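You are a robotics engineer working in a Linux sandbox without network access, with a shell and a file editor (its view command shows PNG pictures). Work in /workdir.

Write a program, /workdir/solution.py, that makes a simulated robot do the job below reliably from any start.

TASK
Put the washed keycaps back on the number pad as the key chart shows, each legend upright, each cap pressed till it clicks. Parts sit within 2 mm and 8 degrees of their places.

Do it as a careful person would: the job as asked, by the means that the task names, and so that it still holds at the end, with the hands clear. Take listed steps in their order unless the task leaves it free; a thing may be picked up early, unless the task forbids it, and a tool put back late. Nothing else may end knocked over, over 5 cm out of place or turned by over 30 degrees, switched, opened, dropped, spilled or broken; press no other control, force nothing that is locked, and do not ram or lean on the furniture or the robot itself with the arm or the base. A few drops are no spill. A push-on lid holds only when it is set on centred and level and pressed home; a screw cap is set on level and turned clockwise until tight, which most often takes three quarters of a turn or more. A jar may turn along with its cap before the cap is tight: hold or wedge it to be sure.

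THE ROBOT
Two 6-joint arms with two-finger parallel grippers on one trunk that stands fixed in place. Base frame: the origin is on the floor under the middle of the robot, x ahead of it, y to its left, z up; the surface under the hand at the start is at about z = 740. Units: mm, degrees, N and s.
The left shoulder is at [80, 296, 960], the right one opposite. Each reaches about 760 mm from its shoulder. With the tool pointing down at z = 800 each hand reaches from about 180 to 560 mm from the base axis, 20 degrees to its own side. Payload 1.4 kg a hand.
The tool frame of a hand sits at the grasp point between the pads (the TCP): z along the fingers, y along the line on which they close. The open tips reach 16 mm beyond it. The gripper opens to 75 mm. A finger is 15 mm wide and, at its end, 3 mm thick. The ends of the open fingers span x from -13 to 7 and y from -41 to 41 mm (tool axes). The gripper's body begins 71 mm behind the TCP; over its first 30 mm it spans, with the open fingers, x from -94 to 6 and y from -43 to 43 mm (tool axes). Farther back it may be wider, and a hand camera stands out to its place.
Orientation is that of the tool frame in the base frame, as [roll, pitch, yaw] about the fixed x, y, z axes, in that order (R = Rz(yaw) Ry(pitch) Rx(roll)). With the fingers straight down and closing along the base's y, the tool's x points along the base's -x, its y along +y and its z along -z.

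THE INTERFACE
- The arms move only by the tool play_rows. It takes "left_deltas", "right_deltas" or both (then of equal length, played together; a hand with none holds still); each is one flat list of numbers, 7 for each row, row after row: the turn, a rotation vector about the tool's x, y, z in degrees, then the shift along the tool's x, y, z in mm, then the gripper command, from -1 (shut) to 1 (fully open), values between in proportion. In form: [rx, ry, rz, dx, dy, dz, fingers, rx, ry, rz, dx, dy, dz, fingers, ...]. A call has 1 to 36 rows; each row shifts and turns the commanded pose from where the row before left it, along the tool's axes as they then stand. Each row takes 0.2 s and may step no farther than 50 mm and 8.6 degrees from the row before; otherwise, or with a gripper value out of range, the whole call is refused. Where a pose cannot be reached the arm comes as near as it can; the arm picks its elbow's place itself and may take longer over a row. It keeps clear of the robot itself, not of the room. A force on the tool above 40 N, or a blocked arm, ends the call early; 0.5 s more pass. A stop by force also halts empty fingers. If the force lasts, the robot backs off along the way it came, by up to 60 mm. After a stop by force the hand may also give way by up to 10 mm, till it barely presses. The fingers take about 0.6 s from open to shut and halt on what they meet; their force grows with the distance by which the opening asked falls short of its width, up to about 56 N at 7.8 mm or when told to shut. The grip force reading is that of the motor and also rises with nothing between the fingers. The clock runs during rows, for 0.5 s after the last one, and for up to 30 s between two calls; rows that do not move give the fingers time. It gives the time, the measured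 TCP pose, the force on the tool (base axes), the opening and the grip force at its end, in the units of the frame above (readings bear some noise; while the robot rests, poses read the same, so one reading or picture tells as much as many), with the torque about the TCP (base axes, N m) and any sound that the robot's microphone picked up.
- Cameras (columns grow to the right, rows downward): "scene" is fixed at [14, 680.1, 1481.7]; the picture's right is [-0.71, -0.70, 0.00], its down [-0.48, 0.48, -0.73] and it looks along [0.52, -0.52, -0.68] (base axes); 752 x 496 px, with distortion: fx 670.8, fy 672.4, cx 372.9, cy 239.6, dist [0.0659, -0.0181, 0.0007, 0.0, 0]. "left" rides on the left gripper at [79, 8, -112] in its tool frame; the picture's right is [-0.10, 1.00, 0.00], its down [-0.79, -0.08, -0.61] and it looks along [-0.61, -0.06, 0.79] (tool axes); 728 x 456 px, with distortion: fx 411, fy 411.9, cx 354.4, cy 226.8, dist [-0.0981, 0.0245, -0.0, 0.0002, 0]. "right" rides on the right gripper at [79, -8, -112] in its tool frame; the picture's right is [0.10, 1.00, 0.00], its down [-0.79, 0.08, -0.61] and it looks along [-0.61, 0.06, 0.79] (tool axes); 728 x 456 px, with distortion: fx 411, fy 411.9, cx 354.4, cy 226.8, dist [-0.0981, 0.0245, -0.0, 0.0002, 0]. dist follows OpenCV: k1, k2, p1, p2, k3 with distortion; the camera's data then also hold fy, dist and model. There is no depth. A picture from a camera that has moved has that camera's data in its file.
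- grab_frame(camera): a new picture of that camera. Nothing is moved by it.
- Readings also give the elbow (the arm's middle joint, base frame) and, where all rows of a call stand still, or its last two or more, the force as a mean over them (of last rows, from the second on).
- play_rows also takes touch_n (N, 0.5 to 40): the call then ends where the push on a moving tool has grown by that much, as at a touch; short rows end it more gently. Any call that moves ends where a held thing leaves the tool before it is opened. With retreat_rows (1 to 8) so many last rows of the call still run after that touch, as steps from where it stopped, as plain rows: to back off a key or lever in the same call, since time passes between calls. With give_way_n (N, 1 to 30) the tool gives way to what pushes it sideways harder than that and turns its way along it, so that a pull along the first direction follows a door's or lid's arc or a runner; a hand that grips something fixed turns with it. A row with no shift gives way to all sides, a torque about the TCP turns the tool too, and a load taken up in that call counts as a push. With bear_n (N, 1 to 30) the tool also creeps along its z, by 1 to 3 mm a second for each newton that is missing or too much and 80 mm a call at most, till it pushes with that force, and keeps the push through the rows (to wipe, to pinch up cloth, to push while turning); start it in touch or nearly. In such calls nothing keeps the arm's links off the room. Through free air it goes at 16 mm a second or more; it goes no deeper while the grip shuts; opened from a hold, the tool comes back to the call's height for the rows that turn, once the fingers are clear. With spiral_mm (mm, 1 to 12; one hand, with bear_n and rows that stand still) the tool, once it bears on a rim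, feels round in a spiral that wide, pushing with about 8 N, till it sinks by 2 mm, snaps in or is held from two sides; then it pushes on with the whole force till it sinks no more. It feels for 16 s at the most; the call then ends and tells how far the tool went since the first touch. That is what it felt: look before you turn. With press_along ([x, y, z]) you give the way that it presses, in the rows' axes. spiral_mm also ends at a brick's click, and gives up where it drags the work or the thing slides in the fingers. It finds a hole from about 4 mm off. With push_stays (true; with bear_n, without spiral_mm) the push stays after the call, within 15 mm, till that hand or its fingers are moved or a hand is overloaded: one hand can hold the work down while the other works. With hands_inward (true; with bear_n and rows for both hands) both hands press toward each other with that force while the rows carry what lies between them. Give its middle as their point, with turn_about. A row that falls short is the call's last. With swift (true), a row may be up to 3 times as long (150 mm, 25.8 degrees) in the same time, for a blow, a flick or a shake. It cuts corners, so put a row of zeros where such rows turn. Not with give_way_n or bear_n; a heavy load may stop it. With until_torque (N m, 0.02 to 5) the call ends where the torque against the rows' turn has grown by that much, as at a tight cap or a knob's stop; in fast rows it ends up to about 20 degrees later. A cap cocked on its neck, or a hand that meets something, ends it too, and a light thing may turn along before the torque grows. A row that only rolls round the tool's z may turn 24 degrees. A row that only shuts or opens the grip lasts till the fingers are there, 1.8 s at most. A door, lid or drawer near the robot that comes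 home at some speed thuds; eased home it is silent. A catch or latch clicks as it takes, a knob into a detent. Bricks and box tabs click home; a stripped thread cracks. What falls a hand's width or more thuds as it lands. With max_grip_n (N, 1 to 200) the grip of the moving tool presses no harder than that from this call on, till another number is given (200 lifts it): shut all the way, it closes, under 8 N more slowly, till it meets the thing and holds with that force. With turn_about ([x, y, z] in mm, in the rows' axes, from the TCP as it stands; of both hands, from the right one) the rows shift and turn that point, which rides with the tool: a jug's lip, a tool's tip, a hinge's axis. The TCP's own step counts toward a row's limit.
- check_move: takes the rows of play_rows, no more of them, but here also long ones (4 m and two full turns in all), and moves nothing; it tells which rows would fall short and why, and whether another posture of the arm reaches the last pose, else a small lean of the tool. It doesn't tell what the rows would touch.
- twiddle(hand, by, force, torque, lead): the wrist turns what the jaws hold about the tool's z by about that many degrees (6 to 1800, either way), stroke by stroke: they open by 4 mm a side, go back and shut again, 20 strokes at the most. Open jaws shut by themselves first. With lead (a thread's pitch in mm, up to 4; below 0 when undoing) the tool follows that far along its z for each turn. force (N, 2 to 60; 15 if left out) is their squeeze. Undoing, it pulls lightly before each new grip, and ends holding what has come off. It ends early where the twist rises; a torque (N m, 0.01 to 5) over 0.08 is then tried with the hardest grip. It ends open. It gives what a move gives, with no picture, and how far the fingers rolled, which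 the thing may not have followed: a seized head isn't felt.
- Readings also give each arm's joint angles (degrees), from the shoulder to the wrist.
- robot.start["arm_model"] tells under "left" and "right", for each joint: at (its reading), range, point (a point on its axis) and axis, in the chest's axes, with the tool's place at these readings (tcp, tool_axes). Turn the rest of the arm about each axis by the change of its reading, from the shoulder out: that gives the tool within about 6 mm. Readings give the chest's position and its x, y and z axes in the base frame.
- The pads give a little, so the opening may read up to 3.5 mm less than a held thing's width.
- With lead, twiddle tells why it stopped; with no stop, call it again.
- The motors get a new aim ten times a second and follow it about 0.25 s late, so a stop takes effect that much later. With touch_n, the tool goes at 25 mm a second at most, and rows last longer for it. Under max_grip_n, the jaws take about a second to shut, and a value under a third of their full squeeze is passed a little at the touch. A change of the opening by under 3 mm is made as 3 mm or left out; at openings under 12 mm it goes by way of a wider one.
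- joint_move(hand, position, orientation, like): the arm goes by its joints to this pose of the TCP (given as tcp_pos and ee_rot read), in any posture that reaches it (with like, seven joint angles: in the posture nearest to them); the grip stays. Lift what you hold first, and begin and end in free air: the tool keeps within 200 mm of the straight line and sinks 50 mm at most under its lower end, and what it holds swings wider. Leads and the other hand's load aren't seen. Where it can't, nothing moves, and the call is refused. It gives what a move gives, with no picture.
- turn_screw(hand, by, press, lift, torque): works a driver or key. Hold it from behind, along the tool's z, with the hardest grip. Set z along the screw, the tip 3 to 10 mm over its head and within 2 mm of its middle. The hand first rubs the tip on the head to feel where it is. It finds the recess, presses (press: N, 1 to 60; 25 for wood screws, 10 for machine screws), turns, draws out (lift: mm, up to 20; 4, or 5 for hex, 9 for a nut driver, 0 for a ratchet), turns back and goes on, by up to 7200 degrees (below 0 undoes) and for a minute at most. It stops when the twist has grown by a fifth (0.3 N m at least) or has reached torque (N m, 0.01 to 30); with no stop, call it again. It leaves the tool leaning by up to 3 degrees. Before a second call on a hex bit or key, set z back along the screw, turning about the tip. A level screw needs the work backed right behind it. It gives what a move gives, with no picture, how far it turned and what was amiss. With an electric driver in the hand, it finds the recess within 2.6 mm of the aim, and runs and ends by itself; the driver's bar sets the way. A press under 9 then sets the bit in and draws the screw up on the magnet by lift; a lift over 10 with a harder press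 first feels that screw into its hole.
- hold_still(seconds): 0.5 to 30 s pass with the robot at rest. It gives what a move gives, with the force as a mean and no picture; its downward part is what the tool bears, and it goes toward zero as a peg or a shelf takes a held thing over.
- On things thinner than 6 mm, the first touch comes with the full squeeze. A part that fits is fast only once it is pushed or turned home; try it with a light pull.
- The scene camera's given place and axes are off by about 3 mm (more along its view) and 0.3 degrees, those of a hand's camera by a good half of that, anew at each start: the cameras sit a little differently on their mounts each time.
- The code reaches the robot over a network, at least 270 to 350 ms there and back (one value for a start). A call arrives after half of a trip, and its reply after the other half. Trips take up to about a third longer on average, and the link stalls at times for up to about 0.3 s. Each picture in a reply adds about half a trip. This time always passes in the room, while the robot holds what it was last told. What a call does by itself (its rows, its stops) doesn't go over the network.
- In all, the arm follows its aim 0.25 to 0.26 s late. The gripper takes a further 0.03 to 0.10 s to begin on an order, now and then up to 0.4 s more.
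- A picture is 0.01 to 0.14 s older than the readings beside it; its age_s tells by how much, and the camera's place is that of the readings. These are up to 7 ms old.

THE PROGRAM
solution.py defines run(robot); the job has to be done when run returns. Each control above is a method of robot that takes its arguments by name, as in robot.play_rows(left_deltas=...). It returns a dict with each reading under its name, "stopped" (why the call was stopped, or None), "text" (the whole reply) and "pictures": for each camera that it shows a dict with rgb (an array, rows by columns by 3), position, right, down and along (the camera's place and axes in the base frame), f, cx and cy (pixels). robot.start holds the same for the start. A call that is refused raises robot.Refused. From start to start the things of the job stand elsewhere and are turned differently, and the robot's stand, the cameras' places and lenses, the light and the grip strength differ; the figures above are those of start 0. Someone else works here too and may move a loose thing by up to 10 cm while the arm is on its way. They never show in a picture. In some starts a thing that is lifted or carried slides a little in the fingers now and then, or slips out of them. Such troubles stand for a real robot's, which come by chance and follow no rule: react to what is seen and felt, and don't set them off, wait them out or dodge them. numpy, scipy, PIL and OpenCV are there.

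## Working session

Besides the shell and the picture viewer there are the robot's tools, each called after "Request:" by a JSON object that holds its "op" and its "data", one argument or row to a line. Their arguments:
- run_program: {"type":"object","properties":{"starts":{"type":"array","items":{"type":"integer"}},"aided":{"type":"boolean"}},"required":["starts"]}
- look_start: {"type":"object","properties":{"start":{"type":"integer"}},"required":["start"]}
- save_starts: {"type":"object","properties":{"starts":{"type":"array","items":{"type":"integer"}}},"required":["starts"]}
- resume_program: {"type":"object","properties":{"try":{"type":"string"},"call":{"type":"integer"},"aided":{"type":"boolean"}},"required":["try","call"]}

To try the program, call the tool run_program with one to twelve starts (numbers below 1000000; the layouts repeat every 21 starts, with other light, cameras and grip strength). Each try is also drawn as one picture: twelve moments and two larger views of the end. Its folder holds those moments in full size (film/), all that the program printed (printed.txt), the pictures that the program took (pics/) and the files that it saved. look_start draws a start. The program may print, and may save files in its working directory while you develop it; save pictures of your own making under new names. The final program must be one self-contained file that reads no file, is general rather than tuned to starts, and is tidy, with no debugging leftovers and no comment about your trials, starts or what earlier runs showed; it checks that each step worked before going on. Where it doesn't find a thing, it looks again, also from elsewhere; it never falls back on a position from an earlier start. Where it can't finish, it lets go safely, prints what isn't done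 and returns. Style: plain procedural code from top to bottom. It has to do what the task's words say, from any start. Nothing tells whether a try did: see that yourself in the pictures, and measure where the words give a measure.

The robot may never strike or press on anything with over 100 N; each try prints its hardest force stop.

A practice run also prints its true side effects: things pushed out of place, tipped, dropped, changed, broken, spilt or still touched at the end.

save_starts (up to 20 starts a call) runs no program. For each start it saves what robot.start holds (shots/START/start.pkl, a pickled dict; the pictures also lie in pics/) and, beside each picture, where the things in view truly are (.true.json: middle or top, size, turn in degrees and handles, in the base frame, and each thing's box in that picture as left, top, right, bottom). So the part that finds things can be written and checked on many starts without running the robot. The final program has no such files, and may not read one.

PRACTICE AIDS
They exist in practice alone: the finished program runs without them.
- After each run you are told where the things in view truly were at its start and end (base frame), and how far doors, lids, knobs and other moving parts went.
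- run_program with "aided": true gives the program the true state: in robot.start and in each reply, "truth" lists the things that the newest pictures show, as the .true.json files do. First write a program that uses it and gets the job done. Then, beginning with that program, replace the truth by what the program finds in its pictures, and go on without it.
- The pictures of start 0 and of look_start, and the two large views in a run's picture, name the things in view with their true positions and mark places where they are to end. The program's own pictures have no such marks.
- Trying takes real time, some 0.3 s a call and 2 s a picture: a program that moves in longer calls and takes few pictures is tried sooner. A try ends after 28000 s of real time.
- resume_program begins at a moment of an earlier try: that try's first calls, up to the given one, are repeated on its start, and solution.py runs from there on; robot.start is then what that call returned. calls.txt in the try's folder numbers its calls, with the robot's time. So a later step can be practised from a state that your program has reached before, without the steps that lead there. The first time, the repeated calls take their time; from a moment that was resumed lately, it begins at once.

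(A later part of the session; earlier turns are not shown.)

```bash
cd /workdir && grep -n "on keys\|MISHAP\|stray\|PINCH\|SEATED\|DROPPED\|LOSE\|^CAP\|no grasp\|Error" runs/063_start64/out.txt | cut -c1-220; python dev/final.py solution.py; cp solution.py dev/final_063.py; rm -rf dev/src_063; cp -r src dev/src_063; grep -c "DEV" solution.py; sed -n 1,420p solution.py
```

```text
2:CAP 1 time 1044 [([505.0, 223.0, 746.0], 155.0, 0, [740.0, 752.0])]
41:  SEATED 1 True clicked True (0.95171404, array([-0.17,  0.2 ])) [([504.0, 129.0, 770.0], -90.0, 0, [764.0, 776.0])]
43:CAP . time 1087 []
69:CAP . time 1124 []
87:  MISHAP 8 20 45 16
94:   DROPPED . []
95:   LOSE . 0 [527.42 118.61 817.93]
101:  on keys 1 . match 0.97 [ 5. 20.] yaw 64 []
105:  on keys 2 . match 0.97 [ 5.25 19.5 ] yaw 56 []
111:  on keys 3 . match 0.90 [ 5.75 19.  ] yaw 40 []
112:  PINCH left 310 30 tilt 18 ahead -5 height 37.1 hold 108 cost -11.9 []
141:   LOSE None 101 [420.  90. 740.]
146:CAP . time 1235 [([420.0, 92.0, 746.0], -39.0, 0, [740.0, 752.0])]
169:  MISHAP -10 -12 10 20
176:   DROPPED . [([511.0, 88.0, 783.0], -81.0, 0, [776.0, 789.0])]
177:   LOSE . 0 [511.95  86.63 826.42]
185:  on keys 1 . match 0.98 [-11.75 -10.75] yaw 24 []
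189:  on keys 2 . match 0.97 [-12.   -10.75] yaw 24 []
195:  on keys 3 . match 0.95 [-11.75 -11.75] yaw 8 []
196:  PINCH left 10 30 tilt 18 ahead -5 height 37.0 hold 108 cost -11.9 []
228:   LOSE None 101 [420.  90. 740.]
233:CAP . time 1363 [([424.0, 93.0, 746.0], -129.0, 0, [740.0, 752.0])]
276:  SEATED . True clicked True (0.9649914, array([-0.25,  0.2 ])) []
278:CAP 0 time 1402 [([523.0, -145.0, 746.0], 168.0, 0, [740.0, 752.0])]
305:CAP 0 time 1439 [([523.0, -145.0, 746.0], 168.0, 0, [740.0, 752.0])]
344:CAP 0 time 1482 [([483.0, 2.0, 746.0], -132.0, 0, [740.0, 752.0])]
395:  SEATED 0 True clicked True (0.96432793, array([-0.07,  0.23])) [([484.0, 118.0, 770.0], -91.0, 0, [764.0, 776.0])]
unused top: []
shadows in colour_of {'key'}
shadows in extra_size {'key'}
shadows in cap_corners {'key'}
shadows in resting {'key'}
shadows in cap_model {'key'}
shadows in symmetry {'key'}
shadows in seat {'key'}
shadows in pad_model {'key'}
shadows in contrast {'b', 'a'}
shadows in cast {'a', 'b'}
shadows in edge_points {'a'}
unused in renew_aim {None}
shadows in eased {'a'}
shadows in drawn_legend {'key'}
shadows in likeness {'key'}
shadows in legend_shift {'key'}
shadows in read_legend {'key'}
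shadows in see_pad {'key'}
shadows in new_cap {'key'}
shadows in name_caps {'key'}
shadows in stem_shows {'key'}
shadows in sits_on_stem {'key'}
shadows in is_sure {'key'}
shadows in find_on_keys {'key'}
shadows in seating_grasps {'key'}
shadows in tell_way_up {'key'}
shadows in hover_over {'key'}
shadows in is_due {'key'}
shadows in takes_stem {'key'}
shadows in recover {'key'}
shadows in move_next_cap {'key'}
shadows in keys_to_do {'key'}
shadows in work {'key'}
shadows in inspect_pad {'key'}
S unread set() S unset set()
lines 1992 long []
0
"""Put the keycaps back on the number pad, guided by the hand cameras.

Units are mm and degrees. Poses are 4 x 4 matrices. A cap's frame sits in the middle
of its underside, x towards the top of its legend; the pad's frame sits on the table
under the middle of the keys, x towards the maker's name.
"""
from collections import Counter
from functools import cache, partial
from itertools import product
from types import SimpleNamespace

import cv2
import numpy as np
from numpy.linalg import inv, norm
from scipy.ndimage import gaussian_filter1d, maximum_filter, maximum_filter1d
from scipy.optimize import linear_sum_assignment
from scipy.spatial.transform import Rotation

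TABLE_Z = 740.0
PITCH = 19.05
PLATE_Z = 16.0
STEM_TOP = 28.3
SEAT_Z = 24.0
CAP_HEIGHT = 12.3
LEGEND_Z = 12.7
UPRIGHT, ON_SIDE, ON_TOP = 0, 101, 180

# The key chart: row (towards the back) and column (towards the left), in key pitches.
CHART = {"Num": (2, 1.5), "/": (2, 0.5), "*": (2, -0.5), "-": (2, -1.5),
         "7": (1, 1.5), "8": (1, 0.5), "9": (1, -0.5), "+": (0.5, -1.5),
         "4": (0, 1.5), "5": (0, 0.5), "6": (0, -0.5),
         "1": (-1, 1.5), "2": (-1, 0.5), "3": (-1, -0.5), "Enter": (-1.5, -1.5),
         "0": (-2, 1), ".": (-2, -0.5)}

MAT, CASE, PLATE, BLACK, RED, LIGHT, DARK, ORANGE, FINGER, DARK_TIPPED = range(10)
COLOURS = np.array([(62, 108, 78), (60, 74, 92), (130, 138, 132), (22, 26, 28), (125, 35, 35),
                    (128, 143, 114), (56, 70, 66), (160, 85, 25), (38, 42, 40), (56, 70, 66)], float)

HANDS = ("left", "right")
JOINTS = [0, 1, 3, 4, 5, 6]
FRICTION = np.array([0.46, 1.4, 0.5, 0.7, 0.64, 0.6])
STIFFNESS = np.array([1.4, 1.4, 1.4, 0.2, 0.2, 0.2])
SHOULDER_OUT, UPPER_ARM, FOREARM, WRIST_LINK, WRIST, STRAIGHT_ELBOW = 20, 264, 252.2, 74, (-44, 0, -166.25), 13.76
MOUNT = {"left": (-28.46, -31.36, 91.76, 79, 8, -112), "right": (-30.59, -27.72, 81.1, 79, -8, -112)}

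S = SimpleNamespace()


# ---------------------------------------------------------------- poses

def turn(vector):
    return cv2.Rodrigues(np.radians(np.asarray(vector, float)))[0]


def turn_vector(R):
    sine = np.array([R[2, 1] - R[1, 2], R[0, 2] - R[2, 0], R[1, 0] - R[0, 1]]) / 2
    size, cosine = norm(sine), (np.trace(R) - 1) / 2
    if cosine < -0.99:
        return np.degrees(cv2.Rodrigues(np.ascontiguousarray(R))[0].ravel())
    return np.degrees(sine * (np.arctan2(size, cosine) / size if size > 1e-9 else 1))


def frame(R, position):
    T = np.eye(4)
    T[:3, :3], T[:3, 3] = R, position
    return T


def pose(vector):
    return frame(turn(vector[:3]), vector[3:])


def six(T):
    return np.r_[turn_vector(T[:3, :3]), T[:3, 3]]


def shift(x, y, z):
    return frame(np.eye(3), (x, y, z))


def flat(x, y, yaw, z=TABLE_Z):
    return pose((0, 0, yaw, x, y, z))


def yaw_of(T):
    return np.degrees(np.arctan2(T[1, 0], T[0, 0]))


def wrap(angle, period=360):
    return (angle + period / 2) % period - period / 2


def apply(T, points):
    return np.asarray(points, float) @ T[:3, :3].T + T[:3, 3]


def difference(A, B):
    """The turn and the shift, in the outer frame, that take pose B to pose A."""
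    return np.r_[turn_vector(A[:3, :3] @ B[:3, :3].T), A[:3, 3] - B[:3, 3]]


def moved(T, change):
    return frame(turn(change[:3]) @ T[:3, :3], T[:3, 3] + change[3:])


# ---------------------------------------------------------------- arm kinematics

def forward(hand, q):
    """The tool's pose at joint angles q, and its change for a degree of each joint."""
    model = S.robot.start["arm_model"][hand]
    R, t, points, axes = np.eye(3), np.array(S.robot.start["chest position"]), [], []
    for angle, i in zip(q, JOINTS):
        axis, point = np.array(model["axis"][i]), np.array(model["point"][i])
        axis /= norm(axis)
        points.append(R @ point + t)
        axes.append(R @ axis)
        step = turn(axis * (angle - model["at"][i]))
        t, R = t + R @ (point - step @ point), R @ step
    u, _, v = np.linalg.svd(R @ np.array(model["tool_axes"]).T)
    T = frame(u @ v, R @ model["tcp"] + t)
    return T, np.c_[axes, np.radians(np.cross(axes, T[:3, 3] - points))].T


def arm_base(hand):
    return np.add(S.robot.start["chest position"], S.robot.start["arm_model"][hand]["point"][0]) * (1, 1, 0)


def inverse(hand, T):
    """Joint angles for a tool pose, elbow up. Beyond its reach the arm points at the pose, not quite stretched."""
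    mirror = 1 if hand == "left" else -1
    wrist = apply(T, WRIST) - arm_base(hand)
    heading = np.degrees(np.arctan2(wrist[1], wrist[0]))
    M = turn((0, 0, -heading)) @ T[:3, :3] * (-1, 1, -1)
    pitch, side, roll = np.arctan2(M[0, 2], M[2, 2]), -np.arcsin(M[1, 2]), np.arctan2(M[1, 0], M[1, 1])
    out = norm(wrist[:2]) + WRIST_LINK * np.sin(pitch) - SHOULDER_OUT
    up = wrist[2] + WRIST_LINK * np.cos(pitch) - S.robot.start["chest position"][2]
    cosine = (out ** 2 + up ** 2 - UPPER_ARM ** 2 - FOREARM ** 2) / (2 * UPPER_ARM * FOREARM)
    bend = np.arccos(np.clip(cosine, -1, 0.97))
    lean = np.arctan2(out, up) - np.arctan2(FOREARM * np.sin(bend), UPPER_ARM + FOREARM * np.cos(bend))
    lean, bend, pitch, side, roll = np.degrees([lean, bend, pitch, side, roll])
    bend += STRAIGHT_ELBOW
    return np.array([-mirror * heading, lean, bend, 180 + pitch - lean - bend, 90 + mirror * side, mirror * roll])


def read_pose(reply, hand):
    roll, pitch, yaw = reply[hand + "_ee_rot"]
    return frame(turn((0, 0, yaw)) @ turn((0, pitch, 0)) @ turn((roll, 0, 0)), reply[hand + "_tcp_pos"])


# ---------------------------------------------------------------- solid models

EDGES = np.array([(0, 1), (1, 2), (2, 3), (3, 0), (4, 5), (5, 6), (6, 7), (7, 4), (0, 4), (1, 5), (2, 6), (3, 7)])
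FACES = np.array([(0, 1, 5), (1, 2, 6), (2, 3, 7), (3, 0, 4), (4, 5, 6), (0, 2, 1)])


def block(middle, foot, top, z0, z1):
    """The eight corners of a tapered block with the given half sizes at foot and top."""
    signs = np.array([(1, 1), (-1, 1), (-1, -1), (1, -1)])
    return np.r_[np.c_[signs * foot + middle, [z0] * 4], np.c_[signs * top + middle, [z1] * 4]]


def colour_of(key):
    return ORANGE if key == "Enter" else DARK if key in ("Num", "/", "*", "-", "+") else LIGHT


def extra_size(key):
    return np.array([key in ("+", "Enter"), key == "0"]) * PITCH / 2


def cap_corners(key):
    return block((0, 0), 9 + extra_size(key), 6.87 + extra_size(key), 0, CAP_HEIGHT)


def resting(key, roll):
    """The pose of a cap that rests at the origin, rolled backwards by so much about its longer axis."""
    R = turn((0, -roll, 0)) @ turn((0, 0, 90 if roll and extra_size(key)[0] else 0))
    corners = cap_corners(key) @ R.T
    return frame(R, -np.r_[corners[:, :2].mean(0), corners[:, 2].min()])


def cap_model(key, roll=0):
    colour = DARK_TIPPED if roll and colour_of(key) == DARK else colour_of(key)
    return apply(resting(key, roll), cap_corners(key))[None], np.array([colour])


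def symmetry(key, roll):
    """The least turn on the table after which a cap's outline is the same."""
    return 360 if roll % 180 else 180 if extra_size(key).any() else 90


def seat(key):
    return shift(*np.multiply(CHART[key], PITCH), SEAT_Z)


def pad_model(seated):
    solids = [block((5.27, 0), (62, 46.13), (62, 46.13), 2, PLATE_Z - 0.8),
              block((0, 0), (48.62, 39.05), (48.62, 39.05), PLATE_Z - 0.02, PLATE_Z)]
    colours = [CASE, PLATE]
    for key in CHART:
        at = seat(key)[:2, 3]
        solids.append(block(at, 6.96, 5.32, PLATE_Z, PLATE_Z + 4.67))
        solids.append(block(at, (2.6, 3.35), (2.6, 3.35), PLATE_Z + 4.67, PLATE_Z + 8.04))
        colours += [BLACK, RED]
        if key in seated:
            solids.append(apply(seat(key), cap_corners(key)))
            colours.append(colour_of(key))
        else:
            solids += [block(at, half, half, PLATE_Z + 8.04, STEM_TOP) for half in ((1.95, 0.55), (0.55, 1.95))]
            colours += [RED, RED]
    return np.array(solids), np.array(colours)


TIP = np.array([6.4, 0, 15.0])
FINGER_SECTIONS = ((6.4, -5.3, 2.75, 14.8), (6.2, -25.4, 7.56, -11.3), (7, -42.8, 23.95, -53.2))


def gripper_model(width):
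    """Both fingers and the gripper's body, in the tool frame."""
    solids = []
    for inner in (-width / 2 - 1e-3, width / 2 + 1e-3):
        rings = [[(front, inner, z), (back, inner, z),
                  (back, inner + np.sign(inner) * thick, z), (front, inner + np.sign(inner) * thick, z)]
                 for front, back, thick, z in FINGER_SECTIONS]
        solids += [rings[1] + rings[0], rings[2] + rings[1]]
    half = (50, 62)
    solids.append(block((-44, 0), half, half, -85, -57))
    return np.array(solids, float), np.full(5, FINGER)


def placed(T, model):
    return apply(T, model[0]), model[1]


def joined(models):
    return np.concatenate([m[0] for m in models]), np.concatenate([m[1] for m in models])


# ---------------------------------------------------------------- fitting models to a picture

def contrast(a, b):
    """The direction of the change of colour from b to a; against the mat, without what shading would give."""
    change, other = COLOURS[a] - COLOURS[b], a + b - MAT
    if MAT in (a, b) and other != FINGER:
        shaded = COLOURS[MAT if other in (LIGHT, ORANGE) else other]
        part = 1 if other in (LIGHT, ORANGE, DARK_TIPPED) else 0.85
        change = change - part * shaded * (change @ shaded) / (shaded @ shaded)
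    return change / max(norm(change), 1)


CONTRAST = np.array([[contrast(a, b) for b in range(len(COLOURS))] for a in range(len(COLOURS))])


def project(picture, points):
    x, y = points[..., 0] / points[..., 2], points[..., 1] / points[..., 2]
    k1, k2, p1, p2, k3 = picture["dist"]
    r = x * x + y * y
    return np.stack([picture["f"] * (x * k + 2 * p1 * x * y + p2 * (r + 2 * x * x)) + picture["cx"],
                     picture["fy"] * (y * k + p1 * (r + 2 * y * y) + 2 * p2 * x * y) + picture["cy"]], -1)


def rays(picture, pixels):
    K = np.array([[picture["f"], 0, picture["cx"]], [0, picture["fy"], picture["cy"]], [0, 0, 1]])
    plain = cv2.undistortPoints(np.asarray(pixels, float).reshape(-1, 1, 2), K, np.asarray(picture["dist"], float))
    return np.c_[plain[:, 0], np.ones(len(plain))]


def cast(solids, directions):
    """For each ray from the camera: the depth, solid and face that it meets first."""
    a, b, c = (solids[:, FACES[:, i]] for i in range(3))
    normals = np.cross(b - a, c - a)
    normals *= np.sign((normals * (a - solids.mean(1)[:, None])).sum(2))[..., None]
    offsets = (normals * a).sum(2)
    outline = solids[..., :2] / np.maximum(solids[..., 2:], 1)
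    depth, solid, face = np.full(len(directions), 1e9), np.full(len(directions), -1), np.zeros(len(directions), int)
    x, y = directions[:, 0], directions[:, 1]
    for i, (low, high) in enumerate(zip(outline.min(1), outline.max(1))):
        k = np.nonzero((x >= low[0]) & (x <= high[0]) & (y >= low[1]) & (y <= high[1]))[0]
        slope = directions[k] @ normals[i].T
        t = offsets[i] / np.where(abs(slope) < 1e-9, 1e-9, slope)
        entry = np.where(slope < 0, t, 0)
        first = entry.max(1)
        hit = (first < np.where(slope >= 0, t, 1e9).min(1)) & (first < depth[k])
        depth[k[hit]], solid[k[hit]], face[k[hit]] = first[hit], i, entry.argmax(1)[hit]
    return depth, solid, face


def edge_points(picture, scene, count, spacing=3.0):
    """Points on the visible edges of the scene's first solids, their normals, and the change of colour across."""
    solids, colours = scene
    starts, ends = (solids[:count, EDGES[:, i]].reshape(-1, 3) for i in range(2))
    across = ends / ends[:, 2:] - starts / starts[:, 2:]
    length = norm(across, axis=1) * picture["f"] * (np.minimum(starts[:, 2], ends[:, 2]) > 20)
    n = np.clip((length - 2) // spacing, 0, 150).astype(int)
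    edge = np.repeat(np.arange(len(n)), n)
    part = (np.arange(len(edge)) - np.repeat(np.cumsum(n) - n, n) + 1) / (n[edge] + 1)
    points = starts[edge] + (ends - starts)[edge] * part[:, None]
    normals = across[edge][:, [1, 0, 2]] * (-1, 1, 0) / norm(across[edge], axis=1)[:, None]
    directions, pixels = points / points[:, 2:], project(picture, points)
    size = np.array(picture["rgb"].shape[1::-1])
    inside = ((pixels > 4) & (pixels < size - 5) & (abs(directions[:, :2]) < 1.2)).all(1)
    points, normals, directions = points[inside], normals[inside], directions[inside]
    probes = [directions + normals * offset / picture["f"] for offset in (0, 0.3, -0.3, 1.6, -1.6)]
    depth, solid, _ = (a.reshape(5, -1) for a in cast(solids, np.vstack(probes)))
    seen = np.r_[colours, MAT][solid]
    good = (depth[0] > points[:, 2] - 0.3) & (seen[1] == seen[3]) & (seen[2] == seen[4]) & (seen[1] != seen[2])
    return points[good], normals[good], CONTRAST[seen[1], seen[2]][good]


def find_edges(picture, points, normals, change, span):
    """Search across each model edge for the picture's edge: its place, direction and weight."""
    pixels = project(picture, points)
    normals = project(picture, points + normals * 0.01) - pixels
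    normals /= norm(normals, axis=1)[:, None]
    steps = np.arange(-span - 2, span + 2.01, 0.25)
    line = (pixels[:, None] + normals[:, None] * steps[:, None]).astype(np.float32)
    values = cv2.remap(picture["rgb"], line[..., 0], line[..., 1], cv2.INTER_CUBIC, borderMode=cv2.BORDER_REPLICATE)
    profile = np.einsum("nsc,nc->ns", values, change)
    slope = gaussian_filter1d(profile, 2.5, axis=1, order=1) * 4
    i, k = np.arange(len(slope)), 8 + (slope * np.exp(-0.5 * (steps / (1.5 * span)) ** 2))[:, 8:-8].argmax(1)
    for _ in range(2):
        k = k + np.where(slope[i, k + 1] > slope[i, k], 1, np.where(slope[i, k - 1] > slope[i, k], -1, 0))
    before, peak, after = slope[i, k - 1], slope[i, k], slope[i, k + 1]
    offset = steps[k] + np.clip(0.5 * (before - after) / np.minimum(before - 2 * peak + after, -1e-6), -1, 1) / 4
    weight = np.minimum(peak / 10, 1) * ((peak > 2.5) & (peak >= before) & (peak >= after))
    return pixels + normals * offset[:, None], normals, weight


def slid(picture, T, model, others, span):
    """Slide a model across the picture, by up to so many pixels, to where its edges match best."""
    points, normals, change = edge_points(picture, joined([placed(T, model)] + others), len(model[0]), 5.0)
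    if len(points) < 10:
        return T
    smooth = cv2.GaussianBlur(picture["rgb"], (0, 0), 1.2)
    steps = np.arange(-span, span + 0.1, 1.5)
    moves = np.dstack(np.meshgrid(steps, steps)).reshape(-1, 2)
    pixels = project(picture, points)[:, None] + moves
    ahead, behind = (cv2.remap(smooth, (pixels + side * normals[:, None, :2]).astype(np.float32), None,
                               cv2.INTER_LINEAR, borderMode=cv2.BORDER_REPLICATE) for side in (1.5, -1.5))
    match = np.tanh(np.einsum("nsc,nc->ns", ahead - behind, change) / 25).mean(0)
    return shift(*moves[match.argmax()] * points[:, 2].mean() / picture["f"], 0) @ T


def fit(picture, T, model, others, spread, spans=(6, 4, 2, 2)):
    """Refine a model's pose T in the camera's frame by its edges.

    spread is how far T may be off, about and along the model's own axes. Gives the pose,
    the information that the picture holds on it, and the share and count of matching edges."""
    guess, prior = T, np.diag(1 / np.square(np.array(spread, float)))
    for span in spans:
        points, normals, change = edge_points(picture, joined([placed(T, model)] + others), len(model[0]))
        if len(points) < 10:
            return SimpleNamespace(T=guess, information=np.zeros((6, 6)), share=0.0, count=0, points=0)
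        found, normals, strength = find_edges(picture, points, normals, change, span)
        points = apply(inv(T), points)
        pixels = project(picture, apply(T, points))
        J = np.stack([((project(picture, apply(T @ pose(d / 100), points)) - pixels) * normals).sum(1) * 100
                      for d in np.eye(6)], 1)
        for _ in range(4):
            error = ((found - project(picture, apply(T, points))) * normals).sum(1)
            weight = strength / (1 + (4 * error / span) ** 2)
            information = J.T @ (J * weight[:, None])
            T = T @ pose(np.linalg.solve(information + prior, J.T @ (weight * error) + prior @ six(inv(T) @ guess)))
    good = (strength > 0) & (abs(error) < 0.8)
    return SimpleNamespace(T=T, information=information, share=good.mean(), count=int(good.sum()), points=len(good))


# ---------------------------------------------------------------- where the hands truly are

# Per arm the filter holds: four joint offsets that turn the tool, an offset of its place in the base
# and in the tool frame, five terms that vary with posture, and a local rest that fades as the arm moves.
ARM_SPREAD = np.r_[0.8, 3.5, 3.5, 3.5, [4] * 6, [2] * 5]
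LOCAL_SPREAD = np.array([0.35, 0.35, 0.35, 1.5, 1.5, 1.5])
ARM_STATE = {"left": slice(0, 21), "right": slice(21, 42)}
LOCAL_STATE = {"left": slice(15, 21), "right": slice(36, 42)}
PAD_STATE = slice(42, 45)


def error_terms(hand, q):
    """How the filter's state turns and shifts the tool at joint angles q."""
    T, J = forward(hand, q)
    terms = np.zeros((6, 45))
    arm = terms[:, ARM_STATE[hand]]
    arm[:3, :4] = J[:3, [0, 3, 4, 5]]
    arm[3:, 4:15] = np.c_[np.eye(3), T[:3, :3] - S.home[hand][0][:3, :3], (J - S.home[hand][1])[3:, :5]]
    arm[:, 15:] = np.eye(6)
    return terms


def pose_at(hand, q):
    """Where the tool truly stands at the joint readings q."""
    return moved(forward(hand, q)[0], error_terms(hand, q) @ S.state)


def tool_pose(hand):
    return moved(S.read[hand], error_terms(hand, S.joints[hand]) @ S.state)


def camera_pose(hand):
    return tool_pose(hand) @ S.mount[hand]


def joints_for(hand, T):
    """The joint readings at which the tool truly stands at T."""
    q = inverse(hand, T)
    for _ in range(2):
        q = inverse(hand, moved(T, -error_terms(hand, q) @ S.state))
    return q


def pad_pose():
    return flat(*S.state[PAD_STATE])


def learn(hand, seen, on_pad=False):
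    """Update the filter from a fitted thing that lies flat on the table, or from the pad as a landmark."""
    tool = tool_pose(hand)
    found = tool @ S.mount[hand] @ seen.T
    expected = pad_pose() if on_pad else flat(found[0, 3], found[1, 3], yaw_of(found))
    terms = error_terms(hand, S.joints[hand])
```

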